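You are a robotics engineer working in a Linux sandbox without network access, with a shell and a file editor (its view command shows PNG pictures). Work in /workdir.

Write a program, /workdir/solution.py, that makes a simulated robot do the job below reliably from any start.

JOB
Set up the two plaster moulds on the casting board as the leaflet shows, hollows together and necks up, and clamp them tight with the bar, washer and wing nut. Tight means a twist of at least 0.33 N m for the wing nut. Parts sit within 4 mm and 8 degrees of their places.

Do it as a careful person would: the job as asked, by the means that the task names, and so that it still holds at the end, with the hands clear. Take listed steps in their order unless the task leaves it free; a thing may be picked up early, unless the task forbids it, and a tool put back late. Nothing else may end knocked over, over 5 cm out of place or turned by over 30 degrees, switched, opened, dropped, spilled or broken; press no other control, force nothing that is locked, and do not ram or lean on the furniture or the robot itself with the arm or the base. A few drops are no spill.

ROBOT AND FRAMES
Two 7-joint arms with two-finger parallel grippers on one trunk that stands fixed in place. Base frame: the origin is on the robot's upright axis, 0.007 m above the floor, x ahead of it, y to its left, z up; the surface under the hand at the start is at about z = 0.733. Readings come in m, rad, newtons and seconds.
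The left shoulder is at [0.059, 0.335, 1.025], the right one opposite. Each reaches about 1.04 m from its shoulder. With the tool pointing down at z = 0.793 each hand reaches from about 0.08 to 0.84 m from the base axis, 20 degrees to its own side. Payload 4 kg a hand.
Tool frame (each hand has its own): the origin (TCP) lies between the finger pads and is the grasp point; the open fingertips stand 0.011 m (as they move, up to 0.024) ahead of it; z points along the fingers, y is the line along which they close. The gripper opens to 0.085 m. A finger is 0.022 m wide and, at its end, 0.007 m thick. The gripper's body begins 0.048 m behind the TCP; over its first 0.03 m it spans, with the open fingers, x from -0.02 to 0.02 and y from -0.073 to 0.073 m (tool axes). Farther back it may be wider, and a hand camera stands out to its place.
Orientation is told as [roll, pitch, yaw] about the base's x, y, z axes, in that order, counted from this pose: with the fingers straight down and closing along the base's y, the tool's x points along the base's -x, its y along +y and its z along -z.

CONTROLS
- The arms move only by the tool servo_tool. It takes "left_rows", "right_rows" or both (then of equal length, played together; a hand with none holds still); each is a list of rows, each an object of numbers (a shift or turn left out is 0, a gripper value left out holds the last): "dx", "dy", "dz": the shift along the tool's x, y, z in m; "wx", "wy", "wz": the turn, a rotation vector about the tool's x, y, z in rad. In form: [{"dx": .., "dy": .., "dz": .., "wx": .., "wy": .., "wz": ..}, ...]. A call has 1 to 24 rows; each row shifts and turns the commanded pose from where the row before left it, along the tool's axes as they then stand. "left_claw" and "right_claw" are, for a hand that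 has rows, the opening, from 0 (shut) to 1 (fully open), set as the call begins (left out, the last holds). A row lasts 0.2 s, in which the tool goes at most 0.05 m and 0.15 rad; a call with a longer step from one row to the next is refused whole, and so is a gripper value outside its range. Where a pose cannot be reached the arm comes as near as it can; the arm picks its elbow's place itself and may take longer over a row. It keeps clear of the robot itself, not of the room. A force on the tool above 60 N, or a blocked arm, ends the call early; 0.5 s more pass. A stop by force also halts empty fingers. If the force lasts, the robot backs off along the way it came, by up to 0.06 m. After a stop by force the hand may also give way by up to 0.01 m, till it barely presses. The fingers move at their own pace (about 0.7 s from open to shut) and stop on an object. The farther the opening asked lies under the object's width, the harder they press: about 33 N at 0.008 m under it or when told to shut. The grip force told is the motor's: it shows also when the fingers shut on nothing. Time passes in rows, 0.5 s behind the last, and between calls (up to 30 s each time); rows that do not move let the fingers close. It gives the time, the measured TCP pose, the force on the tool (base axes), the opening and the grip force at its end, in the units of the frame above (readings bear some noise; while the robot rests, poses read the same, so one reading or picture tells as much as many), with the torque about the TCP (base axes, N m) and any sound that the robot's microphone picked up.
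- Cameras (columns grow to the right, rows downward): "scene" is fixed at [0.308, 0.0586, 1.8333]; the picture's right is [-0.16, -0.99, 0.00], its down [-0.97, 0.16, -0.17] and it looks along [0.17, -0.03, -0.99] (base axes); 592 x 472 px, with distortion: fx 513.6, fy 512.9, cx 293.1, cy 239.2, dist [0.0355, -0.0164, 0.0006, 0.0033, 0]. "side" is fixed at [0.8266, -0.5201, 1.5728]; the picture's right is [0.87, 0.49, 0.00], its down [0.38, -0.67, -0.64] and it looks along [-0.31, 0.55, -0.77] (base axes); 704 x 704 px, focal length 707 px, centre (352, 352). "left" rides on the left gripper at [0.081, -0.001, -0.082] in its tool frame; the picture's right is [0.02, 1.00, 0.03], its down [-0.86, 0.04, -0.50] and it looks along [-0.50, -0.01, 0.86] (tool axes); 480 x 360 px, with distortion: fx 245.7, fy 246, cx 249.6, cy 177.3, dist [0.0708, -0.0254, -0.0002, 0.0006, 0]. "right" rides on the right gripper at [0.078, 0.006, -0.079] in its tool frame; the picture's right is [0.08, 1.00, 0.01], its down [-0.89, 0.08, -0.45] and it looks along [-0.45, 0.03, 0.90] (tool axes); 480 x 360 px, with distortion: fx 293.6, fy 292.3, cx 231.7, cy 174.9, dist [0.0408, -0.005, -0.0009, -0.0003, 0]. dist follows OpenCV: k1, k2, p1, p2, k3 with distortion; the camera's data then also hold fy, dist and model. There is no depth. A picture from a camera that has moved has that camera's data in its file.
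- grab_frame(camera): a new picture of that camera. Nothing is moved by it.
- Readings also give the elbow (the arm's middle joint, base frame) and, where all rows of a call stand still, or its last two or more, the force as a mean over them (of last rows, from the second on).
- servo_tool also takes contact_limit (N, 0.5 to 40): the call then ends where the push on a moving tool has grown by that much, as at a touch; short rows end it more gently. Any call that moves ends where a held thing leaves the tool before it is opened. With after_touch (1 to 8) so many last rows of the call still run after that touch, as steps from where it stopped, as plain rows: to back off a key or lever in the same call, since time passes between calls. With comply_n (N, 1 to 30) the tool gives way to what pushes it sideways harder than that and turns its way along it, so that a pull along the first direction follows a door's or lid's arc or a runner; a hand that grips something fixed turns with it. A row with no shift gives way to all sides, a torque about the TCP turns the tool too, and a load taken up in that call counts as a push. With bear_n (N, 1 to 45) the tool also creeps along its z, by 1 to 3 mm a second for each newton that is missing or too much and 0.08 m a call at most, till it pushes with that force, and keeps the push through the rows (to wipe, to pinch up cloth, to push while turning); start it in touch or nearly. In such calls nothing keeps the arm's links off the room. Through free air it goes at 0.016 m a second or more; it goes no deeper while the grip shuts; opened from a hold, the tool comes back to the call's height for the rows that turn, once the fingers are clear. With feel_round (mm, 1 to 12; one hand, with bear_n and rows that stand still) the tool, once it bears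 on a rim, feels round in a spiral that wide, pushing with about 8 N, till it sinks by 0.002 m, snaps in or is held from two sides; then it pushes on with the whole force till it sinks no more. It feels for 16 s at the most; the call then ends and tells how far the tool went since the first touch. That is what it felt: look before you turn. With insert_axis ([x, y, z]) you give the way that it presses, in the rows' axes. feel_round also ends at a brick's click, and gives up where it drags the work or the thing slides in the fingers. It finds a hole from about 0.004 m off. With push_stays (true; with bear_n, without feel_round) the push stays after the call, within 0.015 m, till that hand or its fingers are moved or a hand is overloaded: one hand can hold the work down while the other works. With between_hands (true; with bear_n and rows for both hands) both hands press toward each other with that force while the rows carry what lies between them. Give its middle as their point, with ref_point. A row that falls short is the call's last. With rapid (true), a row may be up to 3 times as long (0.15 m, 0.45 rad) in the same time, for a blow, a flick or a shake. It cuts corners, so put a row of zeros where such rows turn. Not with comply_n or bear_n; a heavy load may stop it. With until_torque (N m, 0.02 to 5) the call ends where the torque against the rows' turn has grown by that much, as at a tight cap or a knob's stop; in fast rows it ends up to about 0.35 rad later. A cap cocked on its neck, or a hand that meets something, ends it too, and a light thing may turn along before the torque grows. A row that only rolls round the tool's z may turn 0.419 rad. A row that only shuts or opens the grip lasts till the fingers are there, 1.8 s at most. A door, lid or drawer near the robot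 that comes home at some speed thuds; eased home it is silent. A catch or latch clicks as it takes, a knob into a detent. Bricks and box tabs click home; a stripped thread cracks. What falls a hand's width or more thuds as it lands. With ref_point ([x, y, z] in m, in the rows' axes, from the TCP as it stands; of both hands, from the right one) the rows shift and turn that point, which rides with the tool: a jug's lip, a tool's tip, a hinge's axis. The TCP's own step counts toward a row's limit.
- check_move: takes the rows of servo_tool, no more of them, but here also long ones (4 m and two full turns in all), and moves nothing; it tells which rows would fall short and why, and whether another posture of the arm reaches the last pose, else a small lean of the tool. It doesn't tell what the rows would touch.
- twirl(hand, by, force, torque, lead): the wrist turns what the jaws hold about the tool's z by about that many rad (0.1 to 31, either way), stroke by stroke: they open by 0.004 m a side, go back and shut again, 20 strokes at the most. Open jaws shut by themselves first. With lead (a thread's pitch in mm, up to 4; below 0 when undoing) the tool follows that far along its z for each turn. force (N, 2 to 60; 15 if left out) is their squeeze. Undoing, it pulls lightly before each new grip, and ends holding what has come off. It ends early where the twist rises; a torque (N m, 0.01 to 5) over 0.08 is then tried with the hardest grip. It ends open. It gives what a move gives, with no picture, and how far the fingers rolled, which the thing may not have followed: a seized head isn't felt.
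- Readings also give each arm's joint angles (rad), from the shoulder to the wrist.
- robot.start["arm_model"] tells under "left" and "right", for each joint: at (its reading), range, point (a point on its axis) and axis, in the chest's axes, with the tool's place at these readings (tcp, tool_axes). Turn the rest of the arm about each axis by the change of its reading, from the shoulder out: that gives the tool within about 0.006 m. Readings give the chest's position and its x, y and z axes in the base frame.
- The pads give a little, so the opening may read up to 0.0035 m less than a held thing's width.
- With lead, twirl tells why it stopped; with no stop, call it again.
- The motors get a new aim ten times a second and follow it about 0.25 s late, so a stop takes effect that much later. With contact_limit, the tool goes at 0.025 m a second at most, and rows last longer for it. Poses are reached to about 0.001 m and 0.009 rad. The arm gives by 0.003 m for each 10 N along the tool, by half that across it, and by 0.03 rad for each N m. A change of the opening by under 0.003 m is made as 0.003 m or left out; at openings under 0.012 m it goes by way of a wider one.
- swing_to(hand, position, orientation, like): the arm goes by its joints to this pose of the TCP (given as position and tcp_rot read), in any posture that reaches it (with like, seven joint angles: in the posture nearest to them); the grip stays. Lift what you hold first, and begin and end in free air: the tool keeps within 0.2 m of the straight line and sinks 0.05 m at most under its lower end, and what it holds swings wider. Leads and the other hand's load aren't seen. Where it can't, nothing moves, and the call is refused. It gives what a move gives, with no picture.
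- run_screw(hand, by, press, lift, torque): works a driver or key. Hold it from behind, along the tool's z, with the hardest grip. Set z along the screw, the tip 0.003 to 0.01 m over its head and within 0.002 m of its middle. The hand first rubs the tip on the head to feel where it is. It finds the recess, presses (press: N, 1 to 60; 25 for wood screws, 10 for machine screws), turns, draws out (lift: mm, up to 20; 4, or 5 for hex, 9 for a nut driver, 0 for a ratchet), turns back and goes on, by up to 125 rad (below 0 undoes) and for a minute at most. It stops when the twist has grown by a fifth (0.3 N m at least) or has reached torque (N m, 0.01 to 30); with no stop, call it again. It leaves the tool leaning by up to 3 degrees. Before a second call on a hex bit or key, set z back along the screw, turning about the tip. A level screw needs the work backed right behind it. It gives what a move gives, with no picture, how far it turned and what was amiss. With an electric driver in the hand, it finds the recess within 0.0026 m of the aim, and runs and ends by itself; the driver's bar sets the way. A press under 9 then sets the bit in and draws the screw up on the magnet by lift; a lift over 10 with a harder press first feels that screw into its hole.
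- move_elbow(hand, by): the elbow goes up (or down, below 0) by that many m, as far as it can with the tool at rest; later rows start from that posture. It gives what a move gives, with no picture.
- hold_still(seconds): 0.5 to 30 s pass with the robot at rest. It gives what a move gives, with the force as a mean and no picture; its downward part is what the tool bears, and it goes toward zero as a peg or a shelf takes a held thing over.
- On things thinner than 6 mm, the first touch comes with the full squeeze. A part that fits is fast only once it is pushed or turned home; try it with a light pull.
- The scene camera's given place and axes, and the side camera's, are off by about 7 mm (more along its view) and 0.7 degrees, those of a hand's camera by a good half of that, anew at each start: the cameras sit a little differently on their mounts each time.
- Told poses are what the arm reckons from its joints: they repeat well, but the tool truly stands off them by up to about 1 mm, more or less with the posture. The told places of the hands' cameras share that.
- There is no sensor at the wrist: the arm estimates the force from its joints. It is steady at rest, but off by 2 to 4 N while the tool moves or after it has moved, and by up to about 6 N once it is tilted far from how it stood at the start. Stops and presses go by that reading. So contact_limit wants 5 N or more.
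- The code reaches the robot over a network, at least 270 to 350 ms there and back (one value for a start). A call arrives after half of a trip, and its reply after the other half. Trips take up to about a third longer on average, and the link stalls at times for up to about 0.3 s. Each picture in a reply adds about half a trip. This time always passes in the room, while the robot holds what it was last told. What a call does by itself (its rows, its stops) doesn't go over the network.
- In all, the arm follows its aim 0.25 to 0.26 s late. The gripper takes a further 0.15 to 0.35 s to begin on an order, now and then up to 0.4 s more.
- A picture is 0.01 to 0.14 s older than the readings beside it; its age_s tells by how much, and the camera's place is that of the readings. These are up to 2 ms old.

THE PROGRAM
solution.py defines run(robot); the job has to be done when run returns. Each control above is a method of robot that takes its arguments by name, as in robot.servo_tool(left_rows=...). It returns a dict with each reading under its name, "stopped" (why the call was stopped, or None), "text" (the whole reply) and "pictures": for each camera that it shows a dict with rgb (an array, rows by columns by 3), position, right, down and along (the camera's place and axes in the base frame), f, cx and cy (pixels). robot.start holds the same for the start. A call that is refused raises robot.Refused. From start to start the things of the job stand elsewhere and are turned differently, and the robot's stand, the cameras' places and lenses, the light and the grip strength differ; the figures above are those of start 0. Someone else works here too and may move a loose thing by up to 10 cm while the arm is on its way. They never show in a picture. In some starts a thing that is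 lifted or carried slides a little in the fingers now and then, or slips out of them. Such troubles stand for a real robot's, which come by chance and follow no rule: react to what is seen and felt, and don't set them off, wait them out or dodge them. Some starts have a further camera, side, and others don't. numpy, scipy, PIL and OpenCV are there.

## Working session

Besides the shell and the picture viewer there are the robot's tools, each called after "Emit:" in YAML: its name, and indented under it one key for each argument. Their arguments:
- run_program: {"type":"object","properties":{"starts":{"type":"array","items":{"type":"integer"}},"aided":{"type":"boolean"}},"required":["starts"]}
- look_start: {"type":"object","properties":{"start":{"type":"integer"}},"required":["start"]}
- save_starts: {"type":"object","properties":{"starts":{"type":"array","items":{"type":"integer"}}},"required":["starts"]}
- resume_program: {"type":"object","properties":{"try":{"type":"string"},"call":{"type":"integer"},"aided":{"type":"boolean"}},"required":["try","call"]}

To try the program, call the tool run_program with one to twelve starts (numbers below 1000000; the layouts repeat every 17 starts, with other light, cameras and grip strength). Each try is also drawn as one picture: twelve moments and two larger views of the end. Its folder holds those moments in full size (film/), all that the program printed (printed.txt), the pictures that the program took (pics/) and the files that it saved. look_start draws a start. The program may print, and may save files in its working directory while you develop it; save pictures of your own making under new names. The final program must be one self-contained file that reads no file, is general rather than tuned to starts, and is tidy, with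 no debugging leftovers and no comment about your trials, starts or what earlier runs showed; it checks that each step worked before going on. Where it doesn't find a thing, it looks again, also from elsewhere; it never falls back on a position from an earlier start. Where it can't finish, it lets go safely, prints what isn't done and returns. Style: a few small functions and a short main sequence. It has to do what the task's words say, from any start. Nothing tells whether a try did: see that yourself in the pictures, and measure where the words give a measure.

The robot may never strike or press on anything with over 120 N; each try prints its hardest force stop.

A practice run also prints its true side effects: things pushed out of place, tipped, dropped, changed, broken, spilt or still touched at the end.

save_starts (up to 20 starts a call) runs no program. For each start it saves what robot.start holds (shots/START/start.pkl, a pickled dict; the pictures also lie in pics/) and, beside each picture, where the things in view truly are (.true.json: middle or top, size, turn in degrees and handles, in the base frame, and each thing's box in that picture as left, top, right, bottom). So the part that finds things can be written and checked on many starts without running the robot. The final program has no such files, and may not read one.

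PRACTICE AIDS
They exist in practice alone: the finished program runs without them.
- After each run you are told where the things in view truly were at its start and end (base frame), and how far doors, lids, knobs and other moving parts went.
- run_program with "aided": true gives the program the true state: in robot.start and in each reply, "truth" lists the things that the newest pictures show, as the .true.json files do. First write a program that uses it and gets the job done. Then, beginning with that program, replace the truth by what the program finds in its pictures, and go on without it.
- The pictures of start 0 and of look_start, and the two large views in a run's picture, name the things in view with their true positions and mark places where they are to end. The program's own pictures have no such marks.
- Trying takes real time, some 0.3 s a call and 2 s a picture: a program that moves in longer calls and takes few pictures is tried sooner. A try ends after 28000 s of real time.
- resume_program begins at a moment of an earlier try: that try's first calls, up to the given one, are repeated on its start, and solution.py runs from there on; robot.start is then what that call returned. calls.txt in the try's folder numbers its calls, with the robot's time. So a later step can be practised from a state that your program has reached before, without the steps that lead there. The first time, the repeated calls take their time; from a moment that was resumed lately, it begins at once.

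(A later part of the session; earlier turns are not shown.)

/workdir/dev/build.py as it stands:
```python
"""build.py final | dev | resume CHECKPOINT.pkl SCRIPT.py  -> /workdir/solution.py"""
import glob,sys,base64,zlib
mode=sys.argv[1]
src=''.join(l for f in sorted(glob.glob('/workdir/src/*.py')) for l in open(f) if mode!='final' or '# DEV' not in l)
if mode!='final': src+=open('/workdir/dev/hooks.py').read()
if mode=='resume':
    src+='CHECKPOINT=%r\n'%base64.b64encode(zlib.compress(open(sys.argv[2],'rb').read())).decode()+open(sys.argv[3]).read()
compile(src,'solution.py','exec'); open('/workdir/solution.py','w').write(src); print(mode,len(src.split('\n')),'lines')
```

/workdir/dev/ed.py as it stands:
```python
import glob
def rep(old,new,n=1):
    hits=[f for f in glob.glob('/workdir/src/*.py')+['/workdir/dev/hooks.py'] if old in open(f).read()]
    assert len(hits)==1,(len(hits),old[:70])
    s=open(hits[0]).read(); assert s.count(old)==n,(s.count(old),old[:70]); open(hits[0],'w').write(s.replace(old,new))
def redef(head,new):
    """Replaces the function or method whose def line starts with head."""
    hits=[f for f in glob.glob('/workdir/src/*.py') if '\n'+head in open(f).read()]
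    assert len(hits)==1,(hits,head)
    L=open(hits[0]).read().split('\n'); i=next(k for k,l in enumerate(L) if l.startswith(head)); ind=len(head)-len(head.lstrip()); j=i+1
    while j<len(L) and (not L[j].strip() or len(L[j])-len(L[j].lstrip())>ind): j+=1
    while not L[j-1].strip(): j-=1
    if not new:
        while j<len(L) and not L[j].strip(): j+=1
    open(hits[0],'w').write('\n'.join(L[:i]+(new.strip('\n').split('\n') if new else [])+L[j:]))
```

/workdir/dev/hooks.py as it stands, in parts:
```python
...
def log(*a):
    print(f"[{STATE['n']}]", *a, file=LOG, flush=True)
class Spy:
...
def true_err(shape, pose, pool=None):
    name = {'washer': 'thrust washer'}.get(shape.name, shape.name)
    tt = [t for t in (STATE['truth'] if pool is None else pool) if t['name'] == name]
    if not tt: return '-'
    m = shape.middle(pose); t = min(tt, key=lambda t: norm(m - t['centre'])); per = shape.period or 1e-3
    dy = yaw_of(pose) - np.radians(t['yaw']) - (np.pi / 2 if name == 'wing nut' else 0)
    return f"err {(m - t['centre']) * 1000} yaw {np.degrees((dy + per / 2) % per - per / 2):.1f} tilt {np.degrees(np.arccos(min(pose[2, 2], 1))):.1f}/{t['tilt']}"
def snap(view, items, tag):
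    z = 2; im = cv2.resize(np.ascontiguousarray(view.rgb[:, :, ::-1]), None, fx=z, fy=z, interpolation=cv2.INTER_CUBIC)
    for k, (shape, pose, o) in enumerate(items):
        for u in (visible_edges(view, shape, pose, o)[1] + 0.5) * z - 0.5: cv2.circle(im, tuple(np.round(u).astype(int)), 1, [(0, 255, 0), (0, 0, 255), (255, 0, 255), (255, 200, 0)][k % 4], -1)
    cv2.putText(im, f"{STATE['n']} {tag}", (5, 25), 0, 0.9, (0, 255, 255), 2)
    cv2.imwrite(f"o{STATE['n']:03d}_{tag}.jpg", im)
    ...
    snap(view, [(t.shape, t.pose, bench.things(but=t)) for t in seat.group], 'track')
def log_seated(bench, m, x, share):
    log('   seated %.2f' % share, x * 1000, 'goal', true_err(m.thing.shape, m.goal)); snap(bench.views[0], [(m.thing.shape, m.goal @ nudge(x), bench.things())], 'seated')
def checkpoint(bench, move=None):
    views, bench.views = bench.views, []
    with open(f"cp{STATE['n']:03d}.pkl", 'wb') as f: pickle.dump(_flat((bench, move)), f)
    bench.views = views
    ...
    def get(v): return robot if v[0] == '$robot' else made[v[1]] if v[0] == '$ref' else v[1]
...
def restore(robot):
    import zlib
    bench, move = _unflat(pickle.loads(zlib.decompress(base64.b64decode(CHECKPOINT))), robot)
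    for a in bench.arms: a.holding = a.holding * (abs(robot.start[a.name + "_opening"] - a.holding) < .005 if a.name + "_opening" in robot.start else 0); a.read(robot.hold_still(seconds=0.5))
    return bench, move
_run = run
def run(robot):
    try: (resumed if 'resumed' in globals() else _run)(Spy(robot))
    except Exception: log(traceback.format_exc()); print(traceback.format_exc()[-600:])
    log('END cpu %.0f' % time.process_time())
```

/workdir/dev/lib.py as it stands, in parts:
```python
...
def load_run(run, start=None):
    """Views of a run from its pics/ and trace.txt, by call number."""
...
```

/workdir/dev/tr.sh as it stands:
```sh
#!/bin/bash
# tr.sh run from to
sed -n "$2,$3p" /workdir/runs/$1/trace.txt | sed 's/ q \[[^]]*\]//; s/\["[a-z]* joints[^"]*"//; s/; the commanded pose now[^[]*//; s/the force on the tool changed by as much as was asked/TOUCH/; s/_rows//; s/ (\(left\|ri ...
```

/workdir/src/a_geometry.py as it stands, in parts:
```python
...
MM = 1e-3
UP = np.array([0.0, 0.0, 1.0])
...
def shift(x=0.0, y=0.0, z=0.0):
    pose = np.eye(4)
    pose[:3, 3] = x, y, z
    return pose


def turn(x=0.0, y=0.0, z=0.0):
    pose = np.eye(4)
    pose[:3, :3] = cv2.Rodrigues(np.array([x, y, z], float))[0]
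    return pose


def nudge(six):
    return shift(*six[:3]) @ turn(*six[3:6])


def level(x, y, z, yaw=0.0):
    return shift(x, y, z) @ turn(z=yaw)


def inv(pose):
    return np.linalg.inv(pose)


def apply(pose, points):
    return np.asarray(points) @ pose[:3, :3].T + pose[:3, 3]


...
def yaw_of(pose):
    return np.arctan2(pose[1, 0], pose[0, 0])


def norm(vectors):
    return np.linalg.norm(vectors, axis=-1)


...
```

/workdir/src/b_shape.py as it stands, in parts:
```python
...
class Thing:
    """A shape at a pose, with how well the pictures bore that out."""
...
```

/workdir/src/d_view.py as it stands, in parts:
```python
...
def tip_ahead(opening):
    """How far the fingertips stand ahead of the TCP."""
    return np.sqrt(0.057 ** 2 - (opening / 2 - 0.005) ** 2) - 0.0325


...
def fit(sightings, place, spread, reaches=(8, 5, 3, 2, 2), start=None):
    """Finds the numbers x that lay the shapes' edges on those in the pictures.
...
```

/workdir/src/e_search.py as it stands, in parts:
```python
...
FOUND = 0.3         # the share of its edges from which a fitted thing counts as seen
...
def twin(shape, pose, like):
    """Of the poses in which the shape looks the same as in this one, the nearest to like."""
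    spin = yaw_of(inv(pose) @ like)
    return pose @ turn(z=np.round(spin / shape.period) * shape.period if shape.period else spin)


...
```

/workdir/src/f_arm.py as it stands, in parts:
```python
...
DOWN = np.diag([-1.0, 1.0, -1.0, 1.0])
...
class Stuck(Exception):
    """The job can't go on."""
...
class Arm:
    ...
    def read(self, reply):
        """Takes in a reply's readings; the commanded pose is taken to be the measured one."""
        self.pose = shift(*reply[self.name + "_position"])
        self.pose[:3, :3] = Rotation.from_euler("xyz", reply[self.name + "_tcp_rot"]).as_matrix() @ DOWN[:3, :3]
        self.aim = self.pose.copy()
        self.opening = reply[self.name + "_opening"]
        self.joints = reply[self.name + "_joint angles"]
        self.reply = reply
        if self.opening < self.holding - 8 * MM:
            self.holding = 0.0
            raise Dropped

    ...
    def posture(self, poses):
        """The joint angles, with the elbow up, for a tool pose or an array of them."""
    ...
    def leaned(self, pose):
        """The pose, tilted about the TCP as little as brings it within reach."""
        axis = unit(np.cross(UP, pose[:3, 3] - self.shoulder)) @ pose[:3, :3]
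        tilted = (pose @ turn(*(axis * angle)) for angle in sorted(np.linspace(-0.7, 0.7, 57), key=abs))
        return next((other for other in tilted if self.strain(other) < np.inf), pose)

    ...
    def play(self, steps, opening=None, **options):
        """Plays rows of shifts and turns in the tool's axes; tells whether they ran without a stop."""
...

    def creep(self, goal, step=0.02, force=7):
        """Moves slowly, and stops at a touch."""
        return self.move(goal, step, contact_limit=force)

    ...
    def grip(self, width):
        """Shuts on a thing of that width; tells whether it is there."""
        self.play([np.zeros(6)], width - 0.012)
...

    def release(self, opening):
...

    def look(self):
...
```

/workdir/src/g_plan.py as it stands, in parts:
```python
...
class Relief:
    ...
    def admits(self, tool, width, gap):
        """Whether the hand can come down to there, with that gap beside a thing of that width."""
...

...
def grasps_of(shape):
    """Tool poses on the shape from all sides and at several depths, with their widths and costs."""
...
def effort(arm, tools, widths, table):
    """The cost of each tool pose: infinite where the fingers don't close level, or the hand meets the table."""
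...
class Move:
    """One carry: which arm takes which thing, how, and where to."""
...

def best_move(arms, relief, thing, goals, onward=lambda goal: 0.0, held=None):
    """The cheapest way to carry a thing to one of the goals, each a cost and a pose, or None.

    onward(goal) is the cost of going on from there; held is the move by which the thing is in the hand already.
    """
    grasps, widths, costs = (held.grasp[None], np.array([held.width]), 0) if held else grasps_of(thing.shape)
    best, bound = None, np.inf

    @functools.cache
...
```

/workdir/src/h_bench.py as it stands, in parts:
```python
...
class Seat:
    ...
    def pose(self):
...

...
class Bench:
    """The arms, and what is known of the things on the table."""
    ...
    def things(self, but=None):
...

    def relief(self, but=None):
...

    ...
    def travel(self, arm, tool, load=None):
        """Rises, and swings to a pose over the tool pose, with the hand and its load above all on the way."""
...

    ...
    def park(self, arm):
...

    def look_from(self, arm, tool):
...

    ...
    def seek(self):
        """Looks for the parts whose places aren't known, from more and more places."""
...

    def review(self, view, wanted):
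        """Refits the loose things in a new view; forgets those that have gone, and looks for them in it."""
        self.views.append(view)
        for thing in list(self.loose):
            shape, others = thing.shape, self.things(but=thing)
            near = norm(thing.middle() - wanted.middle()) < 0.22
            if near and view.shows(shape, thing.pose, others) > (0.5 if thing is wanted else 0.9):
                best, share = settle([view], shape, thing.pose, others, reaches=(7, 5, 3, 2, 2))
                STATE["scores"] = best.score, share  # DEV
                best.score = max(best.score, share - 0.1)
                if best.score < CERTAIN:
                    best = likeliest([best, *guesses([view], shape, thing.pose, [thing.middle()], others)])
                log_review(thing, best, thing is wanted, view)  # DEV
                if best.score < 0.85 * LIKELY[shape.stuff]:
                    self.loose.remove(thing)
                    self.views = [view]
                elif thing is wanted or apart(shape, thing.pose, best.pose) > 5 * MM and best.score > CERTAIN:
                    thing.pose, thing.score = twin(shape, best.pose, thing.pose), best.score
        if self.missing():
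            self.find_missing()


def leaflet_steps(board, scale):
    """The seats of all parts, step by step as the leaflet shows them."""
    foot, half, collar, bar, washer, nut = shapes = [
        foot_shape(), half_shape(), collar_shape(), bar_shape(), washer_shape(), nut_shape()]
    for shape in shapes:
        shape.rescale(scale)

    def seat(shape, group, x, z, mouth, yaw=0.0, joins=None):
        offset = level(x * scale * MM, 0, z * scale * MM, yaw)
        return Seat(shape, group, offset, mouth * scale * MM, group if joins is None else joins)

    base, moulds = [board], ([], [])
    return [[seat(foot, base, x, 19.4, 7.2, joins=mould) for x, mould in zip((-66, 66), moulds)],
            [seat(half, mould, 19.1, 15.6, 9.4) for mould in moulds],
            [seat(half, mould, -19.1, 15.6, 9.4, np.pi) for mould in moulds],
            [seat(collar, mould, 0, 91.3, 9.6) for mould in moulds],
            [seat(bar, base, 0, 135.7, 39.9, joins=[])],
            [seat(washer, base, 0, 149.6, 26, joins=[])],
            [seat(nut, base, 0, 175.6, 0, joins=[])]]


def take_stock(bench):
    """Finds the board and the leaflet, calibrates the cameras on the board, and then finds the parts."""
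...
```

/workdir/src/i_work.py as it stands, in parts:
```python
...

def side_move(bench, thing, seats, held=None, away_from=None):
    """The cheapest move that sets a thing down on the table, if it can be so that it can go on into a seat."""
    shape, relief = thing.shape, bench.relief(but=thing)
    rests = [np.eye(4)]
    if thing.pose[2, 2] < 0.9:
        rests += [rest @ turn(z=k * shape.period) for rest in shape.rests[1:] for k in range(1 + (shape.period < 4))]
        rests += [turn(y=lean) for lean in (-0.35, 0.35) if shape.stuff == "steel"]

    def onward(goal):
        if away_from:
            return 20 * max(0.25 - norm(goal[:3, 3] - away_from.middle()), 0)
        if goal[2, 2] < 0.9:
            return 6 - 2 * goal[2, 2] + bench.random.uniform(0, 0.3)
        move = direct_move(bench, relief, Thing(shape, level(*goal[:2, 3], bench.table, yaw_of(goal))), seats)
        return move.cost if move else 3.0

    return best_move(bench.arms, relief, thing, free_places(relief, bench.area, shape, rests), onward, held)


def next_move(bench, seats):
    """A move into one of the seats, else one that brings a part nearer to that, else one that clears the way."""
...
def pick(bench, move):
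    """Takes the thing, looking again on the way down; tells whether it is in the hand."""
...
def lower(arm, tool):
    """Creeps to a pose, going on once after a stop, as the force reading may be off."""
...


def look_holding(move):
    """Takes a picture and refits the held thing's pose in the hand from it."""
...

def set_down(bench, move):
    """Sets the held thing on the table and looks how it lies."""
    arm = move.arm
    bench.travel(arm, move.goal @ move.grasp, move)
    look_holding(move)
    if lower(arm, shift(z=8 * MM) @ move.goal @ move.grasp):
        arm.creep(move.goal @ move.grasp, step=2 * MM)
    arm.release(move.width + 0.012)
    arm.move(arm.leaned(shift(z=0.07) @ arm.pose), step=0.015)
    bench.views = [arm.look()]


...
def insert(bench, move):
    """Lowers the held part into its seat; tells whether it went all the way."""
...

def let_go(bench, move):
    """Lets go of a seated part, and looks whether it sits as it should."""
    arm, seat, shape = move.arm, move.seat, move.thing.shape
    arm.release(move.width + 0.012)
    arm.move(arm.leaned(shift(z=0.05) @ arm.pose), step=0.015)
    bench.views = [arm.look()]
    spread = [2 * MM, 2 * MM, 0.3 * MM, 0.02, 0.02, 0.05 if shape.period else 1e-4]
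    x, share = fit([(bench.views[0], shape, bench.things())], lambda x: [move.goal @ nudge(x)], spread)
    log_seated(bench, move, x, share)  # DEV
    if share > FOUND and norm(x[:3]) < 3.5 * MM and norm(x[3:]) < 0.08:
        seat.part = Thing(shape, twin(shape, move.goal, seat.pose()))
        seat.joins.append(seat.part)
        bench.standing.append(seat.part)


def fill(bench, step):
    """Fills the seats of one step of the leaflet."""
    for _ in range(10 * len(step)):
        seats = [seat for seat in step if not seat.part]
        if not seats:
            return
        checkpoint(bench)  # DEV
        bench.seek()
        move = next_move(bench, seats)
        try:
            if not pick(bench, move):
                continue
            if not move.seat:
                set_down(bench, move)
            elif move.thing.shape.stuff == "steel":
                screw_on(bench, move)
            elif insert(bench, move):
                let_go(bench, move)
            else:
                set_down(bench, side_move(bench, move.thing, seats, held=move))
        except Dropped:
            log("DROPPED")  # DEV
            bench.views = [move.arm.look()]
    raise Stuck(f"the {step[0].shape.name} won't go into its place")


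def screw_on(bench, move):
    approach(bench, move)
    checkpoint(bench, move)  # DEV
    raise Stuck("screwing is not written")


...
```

```bash
cd /workdir && cat > /tmp/e.py <<'E'
import sys; sys.path.insert(0,'/workdir/dev')
from ed import *
rep("[seat(nut, base, 0, 175.6, 0, joins=[])]]","[seat(nut, base, 0, 166.3, 9.3, joins=[])]]")
redef("def best_move(",'''
def best_move(arms, relief, thing, goals, onward=lambda goal: 0.0):
    """The cheapest way to carry a thing to one of the goals, each a cost and a pose, or None.

    onward(goal) is the cost of going on from there.
    """
    grasps, widths, costs = grasps_of(thing.shape)
    best, bound = None, np.inf

    @functools.cache
    def gap(k):
        return next((gap for gap in (9 * MM, 4 * MM) if relief.admits(thing.pose @ grasps[k], widths[k], 1.3 * gap)), 0)

    for arm in arms:
        taking = costs + effort(arm, thing.pose @ grasps, widths, relief.table)
        for price, goal in goals:
            usable, later = np.flatnonzero(taking + price < bound), None
            totals = taking[usable] + price + effort(arm, goal @ grasps[usable], widths[usable], relief.table)
            for total, k in sorted(zip(totals[totals < bound], usable[totals < bound])):
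                if total + (later or 0) >= bound:
                    break
                if not gap(k):
                    taking[k] = np.inf
                elif relief.admits(goal @ grasps[k], widths[k], 6 * MM):
                    later = onward(goal) if later is None else later
                    total += later + 0.3 * (gap(k) < 5 * MM)
                    if total < bound:
                        best, bound = Move(total, arm, thing, grasps[k], widths[k], gap(k), goal), total
    return best
''')
rep("def side_move(bench, thing, seats, held=None, away_from=None):","def side_move(bench, thing, seats, away_from=None):")
rep("shape, rests), onward, held)","shape, rests), onward)")
rep('''        self.reply = reply
''','''        self.twist = reply[self.name + "_ft_torque"][2]
        self.reply = reply
''')
redef("def fill(",'''
def carry(bench, move):
    """Makes one move. A part that won't go into its seat is put back, to be taken anew."""
    try:
        if not pick(bench, move):
            return
        if not move.seat:
            set_down(bench, move, move.goal)
        elif insert(bench, move):
            let_go(bench, move)
        else:
            set_down(bench, move, move.thing.pose)
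    except Dropped:
        log("DROPPED")  # DEV
        bench.views = [move.arm.look()]


def assemble(bench):
    """Fills the seats in the leaflet's order."""
    for attempt in itertools.count():
        checkpoint(bench)  # DEV
        seats = next(filter(None, ([seat for seat in step if not seat.part] for step in bench.steps)), None)
        if not seats:
            return
        if attempt == 30:
            raise Stuck(f"a {seats[0].shape.name} won't go into its place")
        bench.seek()
        carry(bench, next_move(bench, seats))
''')
redef("def set_down(",'''
def set_down(bench, move, place):
    """Sets the held thing on the table and looks how it lies."""
    arm = move.arm
    bench.travel(arm, place @ move.grasp, move)
    look_holding(move)
    if lower(arm, shift(z=8 * MM) @ place @ move.grasp):
        arm.creep(place @ move.grasp, step=2 * MM)
    arm.release(move.width + 0.012)
    arm.move(arm.leaned(shift(z=0.07) @ arm.pose), step=0.015)
    bench.views = [arm.look()]
''')
redef("def screw_on(",'''
# ---------------------------------------------------------------- the wing nut

TIGHT = 0.6         # N m: the 0.33 asked for, and as much again as the arm's reckoning of the twist may be off
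BEARING = 22        # N: the push on the nut that keeps the board from turning along


def stroke(arm, end):
    """Turns the held nut on toward the end pose, or till it is tight, and lets go; returns the twist that it took."""
    def left():
        return (yaw_of(inv(arm.pose) @ end) + 0.5) % (2 * np.pi) - 0.5

    arm.play([[0, 0, 0, 0, 0, left() / 24]] * 24, bear_n=BEARING, until_torque=0.5)
    while arm.reply["stopped"] or left() > 0.05 and arm.twist < TIGHT + 0.2:
        arm.play([[0, 0, 0, 0, 0, 0.025]] * 4, bear_n=BEARING)
    loaded = arm.twist
    arm.release(0.06)
    return loaded - arm.twist


def tighten(bench):
    """Screws the nut down half a turn at a time, held by its hub with the wings between the fingers."""
    nut = bench.steps[-1][0].part
    hub = 0.9 * nut.shape.size[0]
    tool = nut.pose @ level(0, 0, tip_ahead(hub) - 2 * MM, np.pi / 2) @ DOWN
    arm = min(bench.arms, key=lambda arm: norm(tool[:3, 3] - arm.shoulder))
    end = tool @ turn(z=np.pi / 2 - arm.side * arm.posture(tool)[6])
    for count in range(24):
        tool = end @ turn(z=-1 - (yaw_of(inv(tool) @ end) - 1) % np.pi)
        if not count:
            bench.look_from(arm, tool)
        arm.move(arm.aim @ turn(z=-np.pi / 2 * (count > 0) * (abs(yaw_of(inv(tool) @ arm.pose)) > 2)), swing=0.14)
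        arm.move(tool, step=0.01, swing=0.14)
        if not arm.grip(hub):
            raise Stuck("the fingers don't shut on the wing nut's hub")
        twist = stroke(arm, end)
        tool = arm.pose
        log_nut(arm, twist)  # DEV
        if twist > TIGHT:
            return
    raise Stuck("the wing nut doesn't get tight")
''')
redef("def run(",'''
def run(robot):
    bench = Bench(robot)
    try:
        take_stock(bench)
        assemble(bench)
        tighten(bench)
    except Stuck as reason:
        print(f"Not done: {reason}.")
    for arm in bench.arms:
        bench.park(arm)
''')
rep("def checkpoint(","""def log_nut(arm, twist):
    v = arm.look(); t = {t['name']: t for t in STATE['truth']}
    n, b = t.get('wing nut'), t.get('casting board')
    log('   twist %.2f' % twist, *(('nut', np.array(n['centre']) * 1000, n['yaw'], n['tilt'], 'board', np.array(b['centre']) * 1000, b['yaw']) if n and b else ()), 'tcp', arm.pose[:3, 3] * 1000, '%.0f' % np.degrees(yaw_of(arm.pose)))
def checkpoint(""")
E
python3 /tmp/e.py; cat > dev/r_go.py <<'E'
def resumed(robot):
    bench, move = restore(robot)
    assemble(bench); tighten(bench)
    for arm in bench.arms: bench.park(arm)
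E
cat > /tmp/r.py <<'E'
def resumed(robot):
    bench, move = restore(robot)
    s = bench.steps[-1][0]; del s.group[1:]; s.joins = []; s.offset[2, 3] *= 166.3 / 175.6; s.mouth = 0.009
    assemble(bench); tighten(bench)
    for arm in bench.arms: bench.park(arm)
E
python3 dev/build.py resume runs/008_start3/cp279.pkl /tmp/r.py
```

```text
resume 1442 lines
```

Emit:
resume_program:
  try: "008_start3"
  call: 279
  aided: true

```text
start 3: the program ran to its end; ended at 985 s after 138 calls; force stops 0; side effects: none; picture: runs/017_start3/film.png
truly, at the start (base frame, m): casting board middle [0.529, -0.079, 0.822], turned -91.0 degrees; mould foot middle [0.553, 0.176, 0.75], turned -4.0 degrees; mould collar middle [0.404, 0.391, 0.754], turned 165.0 degrees; mould half middle [0.695, -0.049, 0.778], turned 180.0 degrees; mould half middle [0.612, 0.284, 0.778], turned -49.0 degrees; mould foot middle [0.402, -0.341, 0.75], turned 93.0 degrees; mould collar middle [0.385, -0.172, 0.754], turned -35.0 degrees; mould half middle [0.426, 0.094, 0.778], turned -129.0 degrees; mould half middle [0.64, -0.186, 0.778], turned -129.0 degrees; clamp bar middle [0.355, 0.092, 0.744], turned -82.0 degrees; thrust washer middle [0.697, 0.05, 0.741], turned 40.0 degrees; wing nut middle [0.563, -0.369, 0.744], turned 153.0 degrees; leaflet middle [0.843, -0.069, 0.87], turned -92.0 degrees
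truly, at the end (base frame, m): casting board middle [0.53, -0.079, 0.822], turned -91.0 degrees; mould foot middle [0.528, -0.143, 0.769], turned -92.0 degrees; mould collar middle [0.531, -0.014, 0.863], turned 88.0 degrees; mould half middle [0.531, -0.032, 0.814], turned -92.0 degrees; mould half middle [0.532, 0.005, 0.814], turned 88.0 degrees; mould foot middle [0.532, -0.014, 0.769], turned 89.0 degrees; mould collar middle [0.528, -0.142, 0.862], turned -92.0 degrees; mould half middle [0.529, -0.124, 0.813], turned 88.0 degrees; mould half middle [0.528, -0.16, 0.813], turned -92.0 degrees; clamp bar middle [0.529, -0.079, 0.877], turned -91.0 degrees; thrust washer middle [0.529, -0.079, 0.889], turned 126.0 degrees; wing nut middle [0.53, -0.079, 0.904], turned -69.0 degrees
```

```bash
cd /workdir && cut -c1-150 runs/017_start3/log.txt | tail -32; dev/tr.sh 017_start3 46 200 | grep -v look | (head -14; echo; tail -16)
```

```text
[2] MOVE wing nut right SIDE cost 1.50 from [ 569.9 -355.6  761.5] to [542.4 186.  763.8] tilts [-40.   54.9] w 44 gap 9 cpu 1
[7]    review wing nut 0.75 (0.75 0.60) moved 1.3 err [-0.1 -0.6 -0.6] yaw -2.1 tilt 115.0/115
[9]    review wing nut 0.50 (0.27 0.60) moved 1.9 err [ 0.1  0.5 -0.7] yaw 0.1 tilt 115.0/115
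[17]    held wing nut share 0.54 [-0.7  0.   0.9 -0.2  7.2  0.1]
[17]        err [ 0.6  0.3 -0.2] yaw 0.0 tilt 19.7/20
[22]   found wing nut [558.6 186.3 747.9] 0.70 err [ 0.6  0.3 -1.1] yaw 0.4 tilt 0.0/0
[22] MOVE wing nut left seat cost 0.00 from [558.6 186.3 767. ] to [529.5 -79.  928.9] tilts [0. 0.] w 44 gap 9 cpu 2
[27]    review wing nut 0.78 (0.78 0.72) moved 0.4 err [ 0.3  0.3 -1.1] yaw 0.2 tilt 0.0/0
[29]    review wing nut 0.82 (0.82 0.73) moved 0.3 err [ 0.4  0.1 -1.2] yaw 0.4 tilt 0.0/0
[31]    review wing nut 0.78 (0.78 0.60) moved 0.2 err [ 0.3  0.1 -1. ] yaw 0.5 tilt 0.0/0
[37]    held wing nut share 0.62 [-0.2  0.1  1.5  0.6 11.2 -1.1]
[37]        err [ 0.3 -1.4 -1.5] yaw 0.6 tilt 3.8/4
[37]    track 0.70 err [ 0.2 -0.9 -0.2] yaw -0.2 tilt 0.0/0
[40]    held wing nut share 0.68 [-0.1 -0.  -0.1 -0.5  3.4  0.4]
[40]        err [-0.1 -1.  -1.5] yaw 0.1 tilt 0.1/1
[40]    track 0.76 err [ 0.1 -0.9 -0.1] yaw -0.3 tilt 0.0/0
[42]    over seat 0.3 None
[45]    seated 0.73 [-0.  -0.   0.1 -4.4 -6.5 -1.3] goal err [ 0.1 -0.9 -1.2] yaw 0.7 tilt 0.0/0
[55]    twist -0.05 nut [529. -79. 911.] 120.0 0 board [529. -79. 822.] -91.0 tcp [529.  -80.1 918.9] -62
[61]    twist 0.19 nut [529. -79. 911.] -40.0 0 board [529. -79. 822.] -91.0 tcp [529.9 -80.6 916.9] -62
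[67]    twist -0.02 nut [529. -79. 910.] 141.0 0 board [529. -79. 822.] -91.0 tcp [530.1 -79.9 918.1] -62
[73]    twist 0.08 nut [529. -79. 909.] -39.0 0 board [529. -79. 822.] -91.0 tcp [529.9 -79.8 917. ] -62
[79]    twist 0.03 nut [529. -79. 909.] 141.0 0 board [529. -79. 822.] -91.0 tcp [529.1 -79.9 919.7] -62
[85]    twist -0.02 nut [529. -79. 908.] -39.0 0 board [529. -79. 822.] -91.0 tcp [530.  -79.7 920.5] -62
[91]    twist -0.05 nut [529. -79. 907.] 141.0 0 board [529. -79. 822.] -91.0 tcp [530.5 -79.5 920.5] -62
[97]    twist 0.03 nut [529. -79. 907.] -39.0 0 board [529. -79. 822.] -91.0 tcp [529.8 -78.9 919.4] -61
[103]    twist 0.05 nut [529. -79. 906.] 141.0 0 board [529. -79. 822.] -91.0 tcp [528.9 -78.5 919.5] -62
[109]    twist -0.01 nut [529. -79. 906.] -40.0 0 board [529. -79. 822.] -91.0 tcp [529.7 -79.1 919.8] -62
[115]    twist -0.02 nut [529. -79. 905.] 141.0 0 board [529. -79. 822.] -91.0 tcp [529.5 -78.8 920.1] -62
[123]    twist 0.50 nut [530. -79. 905.] -35.0 0 board [530. -79. 822.] -91.0 tcp [529.5 -79.5 920.9] -61
[135]    twist 1.07 nut [530. -79. 904.] -69.0 0 board [530. -79. 822.] -91.0 tcp [530.  -79.3 920.6] 82
[138] END cpu 4
46 swing {hand: left} -> t745 [ 299.9  580.2 1046.4] F [0.3, 0.6, 0.6] T [0.01, 0.16, 0.01] o 0.0567 g 0.1  []
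47 swing {hand: right} -> t750 [529.  -79.3 971.2] F [0.9, 0.9, 0.0] T [-0.04, -0.09, -0.01] o 0.0564 g 0.0  []
48 servo {right: (1, [0.0, 0.0, 0.0, 0.0, 0.0, 0.0]), right_claw: 1.0} -> t751 [529.1 -79.6 971.3] F [1.0, 1.0, -0.1] T [-0.05, -0.06, -0.01] o 0.0852 g 0.0  ]
50 servo {right: (1, [0.0, 0.0, 0.0, 0.0, -0.0, 0.0])} -> t752 [529.1 -79.6 971.3] F [0.9, 0.9, -0.1] T [-0.05, -0.09, -0.02] o 0.0852 g 0.1  ]
51 servo {right: (6, [0.1, 0.5, 50.6, -4.0, 1.0, -0.3])} -> t754 [529.  -80.9 920.8] F [0.7, 1.9, -1.1] T [-0.13, 0.08, 0.01] o 0.0852 g 0.1  ]
52 servo {right: (1, [0.0, 0.0, 0.0, 0.0, 0.0, 0.0]), right_claw: 0.05} -> t756 [529.  -79.3 921.2] F [1.1, 3.4, 0.2] T [-0.05, 0.05, -0.01] o 0.0183 g 57.0  ]
53 servo {right: (24, [0.0, 0.0, 0.0, 0.0, 0.0, 1056.1]), bear_n: 22, until_torque: 0.5} -> t762 [529.  -79.8 919. ] F [-5.1, -0.1, 22.0] T [-0.09, 0.31, -0.04] o 0.0183 g 57.6  ]
54 servo {right: (1, [0.0, 0.0, 0.0, 0.0, 0.0, 0.0]), right_claw: 0.70} -> t764 [529.  -80.1 918.9] F [0.6, 1.2, -0.4] T [-0.09, 0.21, 0.01] o 0.06 g 0.1  ]
56 servo {right: (12, [-0.0, -0.0, 0.0, 0.0, 0.0, -1570.8])} -> t768 [529.1 -80.8 905.7] F [1.0, 1.8, 0.3] T [-0.16, 0.16, -0.12] o 0.06 g 0.1  ]
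57 servo {right: (12, [0.7, -0.2, -15.0, 7.1, 3.9, -1569.4])} -> t771 [528.9 -79.9 919.7] F [0.9, 1.1, -1.3] T [-0.09, 0.27, -0.12] o 0.06 g 0.1  ]
58 servo {right: (1, [0.0, 0.0, 0.0, 0.0, 0.0, 0.0]), right_claw: 0.05} -> t773 [528.9 -79.8 919.8] F [2.3, 1.5, -2.0] T [-0.1, 0.34, -0.11] o 0.0183 g 57.9  ]
59 servo {right: (24, [0.0, 0.0, 0.0, 0.0, 0.0, 3140.3]), bear_n: 22, until_torque: 0.5} -> t779 [529.6 -80.8 917. ] F [-5.6, -4.0, 22.9] T [-0.21, 0.19, -0.04] o 0.0168 g 57.0  ]
60 servo {right: (1, [0.0, 0.0, 0.0, 0.0, 0.0, 0.0]), right_claw: 0.70} -> t781 [529.9 -80.6 916.9] F [0.3, 0.1, 1.3] T [0.05, 0.09, -0.23] o 0.0609 g 0.0  ]
62 servo {right: (12, [0.0, -0.0, 0.0, 0.0, 0.0, -1570.8])} -> t785 [529.4 -79.7 903. ] F [0.4, 1.4, -1.9] T [-0.19, 0.19, -0.12] o 0.0609 g 0.1  ]

121 servo {right: (4, [0.0, 0.0, 0.0, 0.0, 0.0, 100.0]), bear_n: 22} -> t952 [529.5 -79.3 921. ] F [-5.7, -2.6, 20.5] T [-0.16, 0.11, 0.41] o 0.0159 g 55.5  ]
122 servo {right: (1, [0.0, 0.0, 0.0, 0.0, 0.0, 0.0]), right_claw: 0.70} -> t954 [529.5 -79.5 920.9] F [0.0, -0.3, -1.3] T [0.15, 0.06, -0.09] o 0.06 g 0.1  ]
124 servo {right: (12, [0.0, 0.0, -0.0, 0.0, 0.0, -1570.8])} -> t958 [529.9 -78.5 907.3] F [-0.5, 1.5, 0.0] T [-0.19, -0.05, -0.1] o 0.06 g 0.1  ]
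125 servo {right: (12, [-1.4, -0.2, -13.4, 0.8, -5.5, -1593.3])} -> t961 [529.  -80.1 921.1] F [0.2, 1.5, -0.8] T [-0.11, -0.02, -0.31] o 0.06 g 0.1  ]
126 servo {right: (1, [0.0, 0.0, 0.0, 0.0, 0.0, 0.0]), right_claw: 0.05} -> t963 [529.9 -79.5 920.9] F [1.6, 2.1, -1.4] T [-0.18, -0.18, -0.11] o 0.0156 g 57.7  ]
127 servo {right: (24, [0.0, 0.0, 0.0, 0.0, 0.0, 3154.2]), bear_n: 22, until_torque: 0.5} -> t965 [529.9 -79.8 921.1] F [0.8, 2.4, -0.6] T [-0.26, 0.08, -0.35] o 0.0156 g 57.6 stopped in row 3: the torque grew by the amount asked; the commanded pose is now the measured one , stopped in row 3 (right hand): the torque grew by the 
128 servo {right: (4, [0.0, 0.0, 0.0, 0.0, 0.0, 100.0]), bear_n: 22} -> t966 [529.7 -79.6 921.1] F [-4.4, -3.6, 22.4] T [-0.11, 0.11, 0.21] o 0.0156 g 57.6  ]
129 servo {right: (4, [0.0, 0.0, 0.0, 0.0, 0.0, 100.0]), bear_n: 22} -> t968 [529.7 -79.4 921.1] F [-6.0, -3.7, 23.5] T [-0.32, -0.24, 0.61] o 0.0159 g 57.8  ]
130 servo {right: (4, [0.0, 0.0, 0.0, 0.0, 0.0, 100.0]), bear_n: 22} -> t969 [529.7 -79.3 921. ] F [-3.3, -3.3, 23.0] T [-0.21, 0.52, 0.63] o 0.0159 g 57.8  ]
131 servo {right: (4, [0.0, 0.0, 0.0, 0.0, 0.0, 100.0]), bear_n: 22} -> t971 [529.7 -79.2 921. ] F [-5.1, -3.9, 22.0] T [-0.08, 0.23, 0.7] o 0.0159 g 57.7  ]
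132 servo {right: (4, [0.0, 0.0, 0.0, 0.0, 0.0, 100.0]), bear_n: 22} -> t973 [529.7 -79.2 921. ] F [-2.7, -4.2, 21.5] T [0.02, 0.47, 0.69] o 0.0159 g 58.4  ]
133 servo {right: (4, [0.0, 0.0, 0.0, 0.0, 0.0, 100.0]), bear_n: 22} -> t974 [529.7 -79.1 920.9] F [-4.5, -4.0, 22.0] T [-0.16, 0.26, 0.92] o 0.0159 g 58.1  ]
134 servo {right: (1, [0.0, 0.0, 0.0, 0.0, 0.0, 0.0]), right_claw: 0.70} -> t976 [530.  -79.3 920.6] F [1.1, 0.6, -0.3] T [-0.17, 0.28, -0.15] o 0.06 g 0.1  ]
136 swing {hand: left} -> t978 [ 299.7  580.2 1046.3] F [-0.6, 1.2, 0.6] T [-0.37, -0.09, 0.17] o 0.0567 g 0.0  []
137 servo {right: (2, [0.1, 0.2, -50.9, -0.0, -0.0, 0.0])} -> t979 [530.2 -80.1 958.9] F [-0.2, 0.6, -0.5] T [-0.07, 0.17, -0.23] o 0.06 g 0.1  ]
138 swing {hand: right} -> t985 [ 300.1 -580.3 1046.1] F [1.7, 1.3, -0.7] T [0.01, 0.28, -0.11] o 0.06 g 0.1  []
```

```bash
cd /workdir && cat > /tmp/e.py <<'E'
import sys; sys.path.insert(0,'/workdir/dev')
from ed import *
rep("BEARING = 22 ","BEARING = 24 ")
redef("def stroke(",'''
def roll_left(tool, end):
    return (yaw_of(inv(tool) @ end) + 0.5) % (2 * np.pi) - 0.5


def stroke(arm, hub, end):
    """Turns the nut on till the hand is at the end pose or the nut is tight; returns the twist that it took."""
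    idle = arm.twist
    if not arm.grip(hub):
        raise Stuck("the fingers don't shut on the wing nut's hub")
    checked = not arm.roll(roll_left(arm.pose, end), 24, bear_n=BEARING, until_torque=0.5)
    for _ in range(45):
        if not checked and (roll_left(arm.pose, end) < 0.05 or arm.twist - idle > TIGHT + 0.1):
            break
        checked = not arm.roll(0.1, 4, bear_n=BEARING)
    loaded = arm.twist
    arm.release(0.06)
    twist = loaded - arm.twist
    arm.play([[0, 0, -0.02, 0, 0, 0]])      # the push has left the commanded pose deeper than the tool
    return twist
''')
redef("def tighten(",'''
def tighten(bench):
    """Screws the nut down half a turn at a time, held by its hub with the wings between the fingers."""
    washer, nut = (step[0].part for step in bench.steps[-2:])
    hub = 0.95 * nut.shape.size[0]
    tool = nut.pose @ level(0, 0, tip_ahead(hub) - 1.5 * MM, np.pi / 2) @ DOWN
    arm = min(bench.arms, key=lambda arm: norm(tool[:3, 3] - arm.shoulder))
    end = tool @ turn(z=np.pi / 2 - arm.side * arm.posture(tool)[6])
    angle = 1 + (roll_left(tool, end) - 1) % np.pi
    bench.travel(arm, end @ turn(z=-angle))
    for _ in range(24):
        arm.move(end @ turn(z=-angle), step=0.01, opening=0.06)
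        twist = stroke(arm, hub, end)
        log_nut(arm, twist)  # DEV
        if twist > TIGHT:
            break
        angle = roll_left(arm.pose, end)
        if angle < 1:
            angle += np.pi
            arm.roll(-np.pi, 8)
    else:
        raise Stuck("the wing nut doesn't get tight")
    arm.move(shift(z=0.04) @ arm.pose)
    nut.pose = level(*apply(washer.pose, washer.shape.size * UP), yaw_of(arm.pose) + np.pi / 2 + WING_LAG)
    if not bench.sits(arm.look(), nut, turning=0.3):
        raise Stuck("the wing nut is tight, but doesn't show down on the washer")
''')
rep("BEARING = 24        # N: the push on the nut that keeps the board from turning along\n","BEARING = 24        # N: the push on the nut that keeps the board from turning along\nWING_LAG = 0.48     # rad: how far the pads slip round the hub before their edges drive the wings\n")
rep('''    def creep(self, goal''','''    def roll(self, angle, rows, **options):
        return self.play([[0, 0, 0, 0, 0, angle / rows]] * rows, **options)

    def creep(self, goal''')
redef("def let_go(",'''
def let_go(bench, move):
    """Lets go of a seated part, and looks whether it sits as it should."""
    arm, seat, shape = move.arm, move.seat, move.thing.shape
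    arm.release(move.width + 0.012)
    arm.move(arm.leaned(shift(z=0.05) @ arm.pose), step=0.015)
    bench.views = [arm.look()]
    part = Thing(shape, twin(shape, move.goal, seat.pose()))
    if bench.sits(bench.views[0], part):
        seat.part = part
        seat.joins.append(part)
        bench.standing.append(part)
''')
rep('''    def review(self, view, wanted):''','''    def sits(self, view, part, turning=0.08):
        """Whether the view shows a part where it is meant to be."""
        spread = [2 * MM, 2 * MM, 0.3 * MM, 0.02, 0.02, turning if part.shape.period else 1e-4]
        x, share = fit([(view, part.shape, self.things(but=part))], lambda x: [part.pose @ nudge(x)], spread)
        log_seated(self, view, part, x, share)  # DEV
        return share > FOUND and norm(x[:3]) < 3.5 * MM and norm(x[3:5]) < 0.08 and abs(x[5]) < turning

    def review(self, view, wanted):''')
rep('''def log_seated(bench, m, x, share):
    log('   seated %.2f' % share, x * 1000, 'goal', true_err(m.thing.shape, m.goal)); snap(bench.views[0], [(m.thing.shape, m.goal @ nudge(x), bench.things())], 'seated')''','''def log_seated(bench, view, part, x, share):
    log('   seated', part.shape.name, '%.2f' % share, x * 1000, 'goal', true_err(part.shape, part.pose)); snap(view, [(part.shape, part.pose @ nudge(x), bench.things(but=part))], 'seated')''')
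rep('''        tighten(bench)
    except''','''        tighten(bench)
        print("Done: both moulds are set up and clamped tight.")
    except''')
E
python3 /tmp/e.py; python3 dev/build.py dev
```

```text
dev 1458 lines
```

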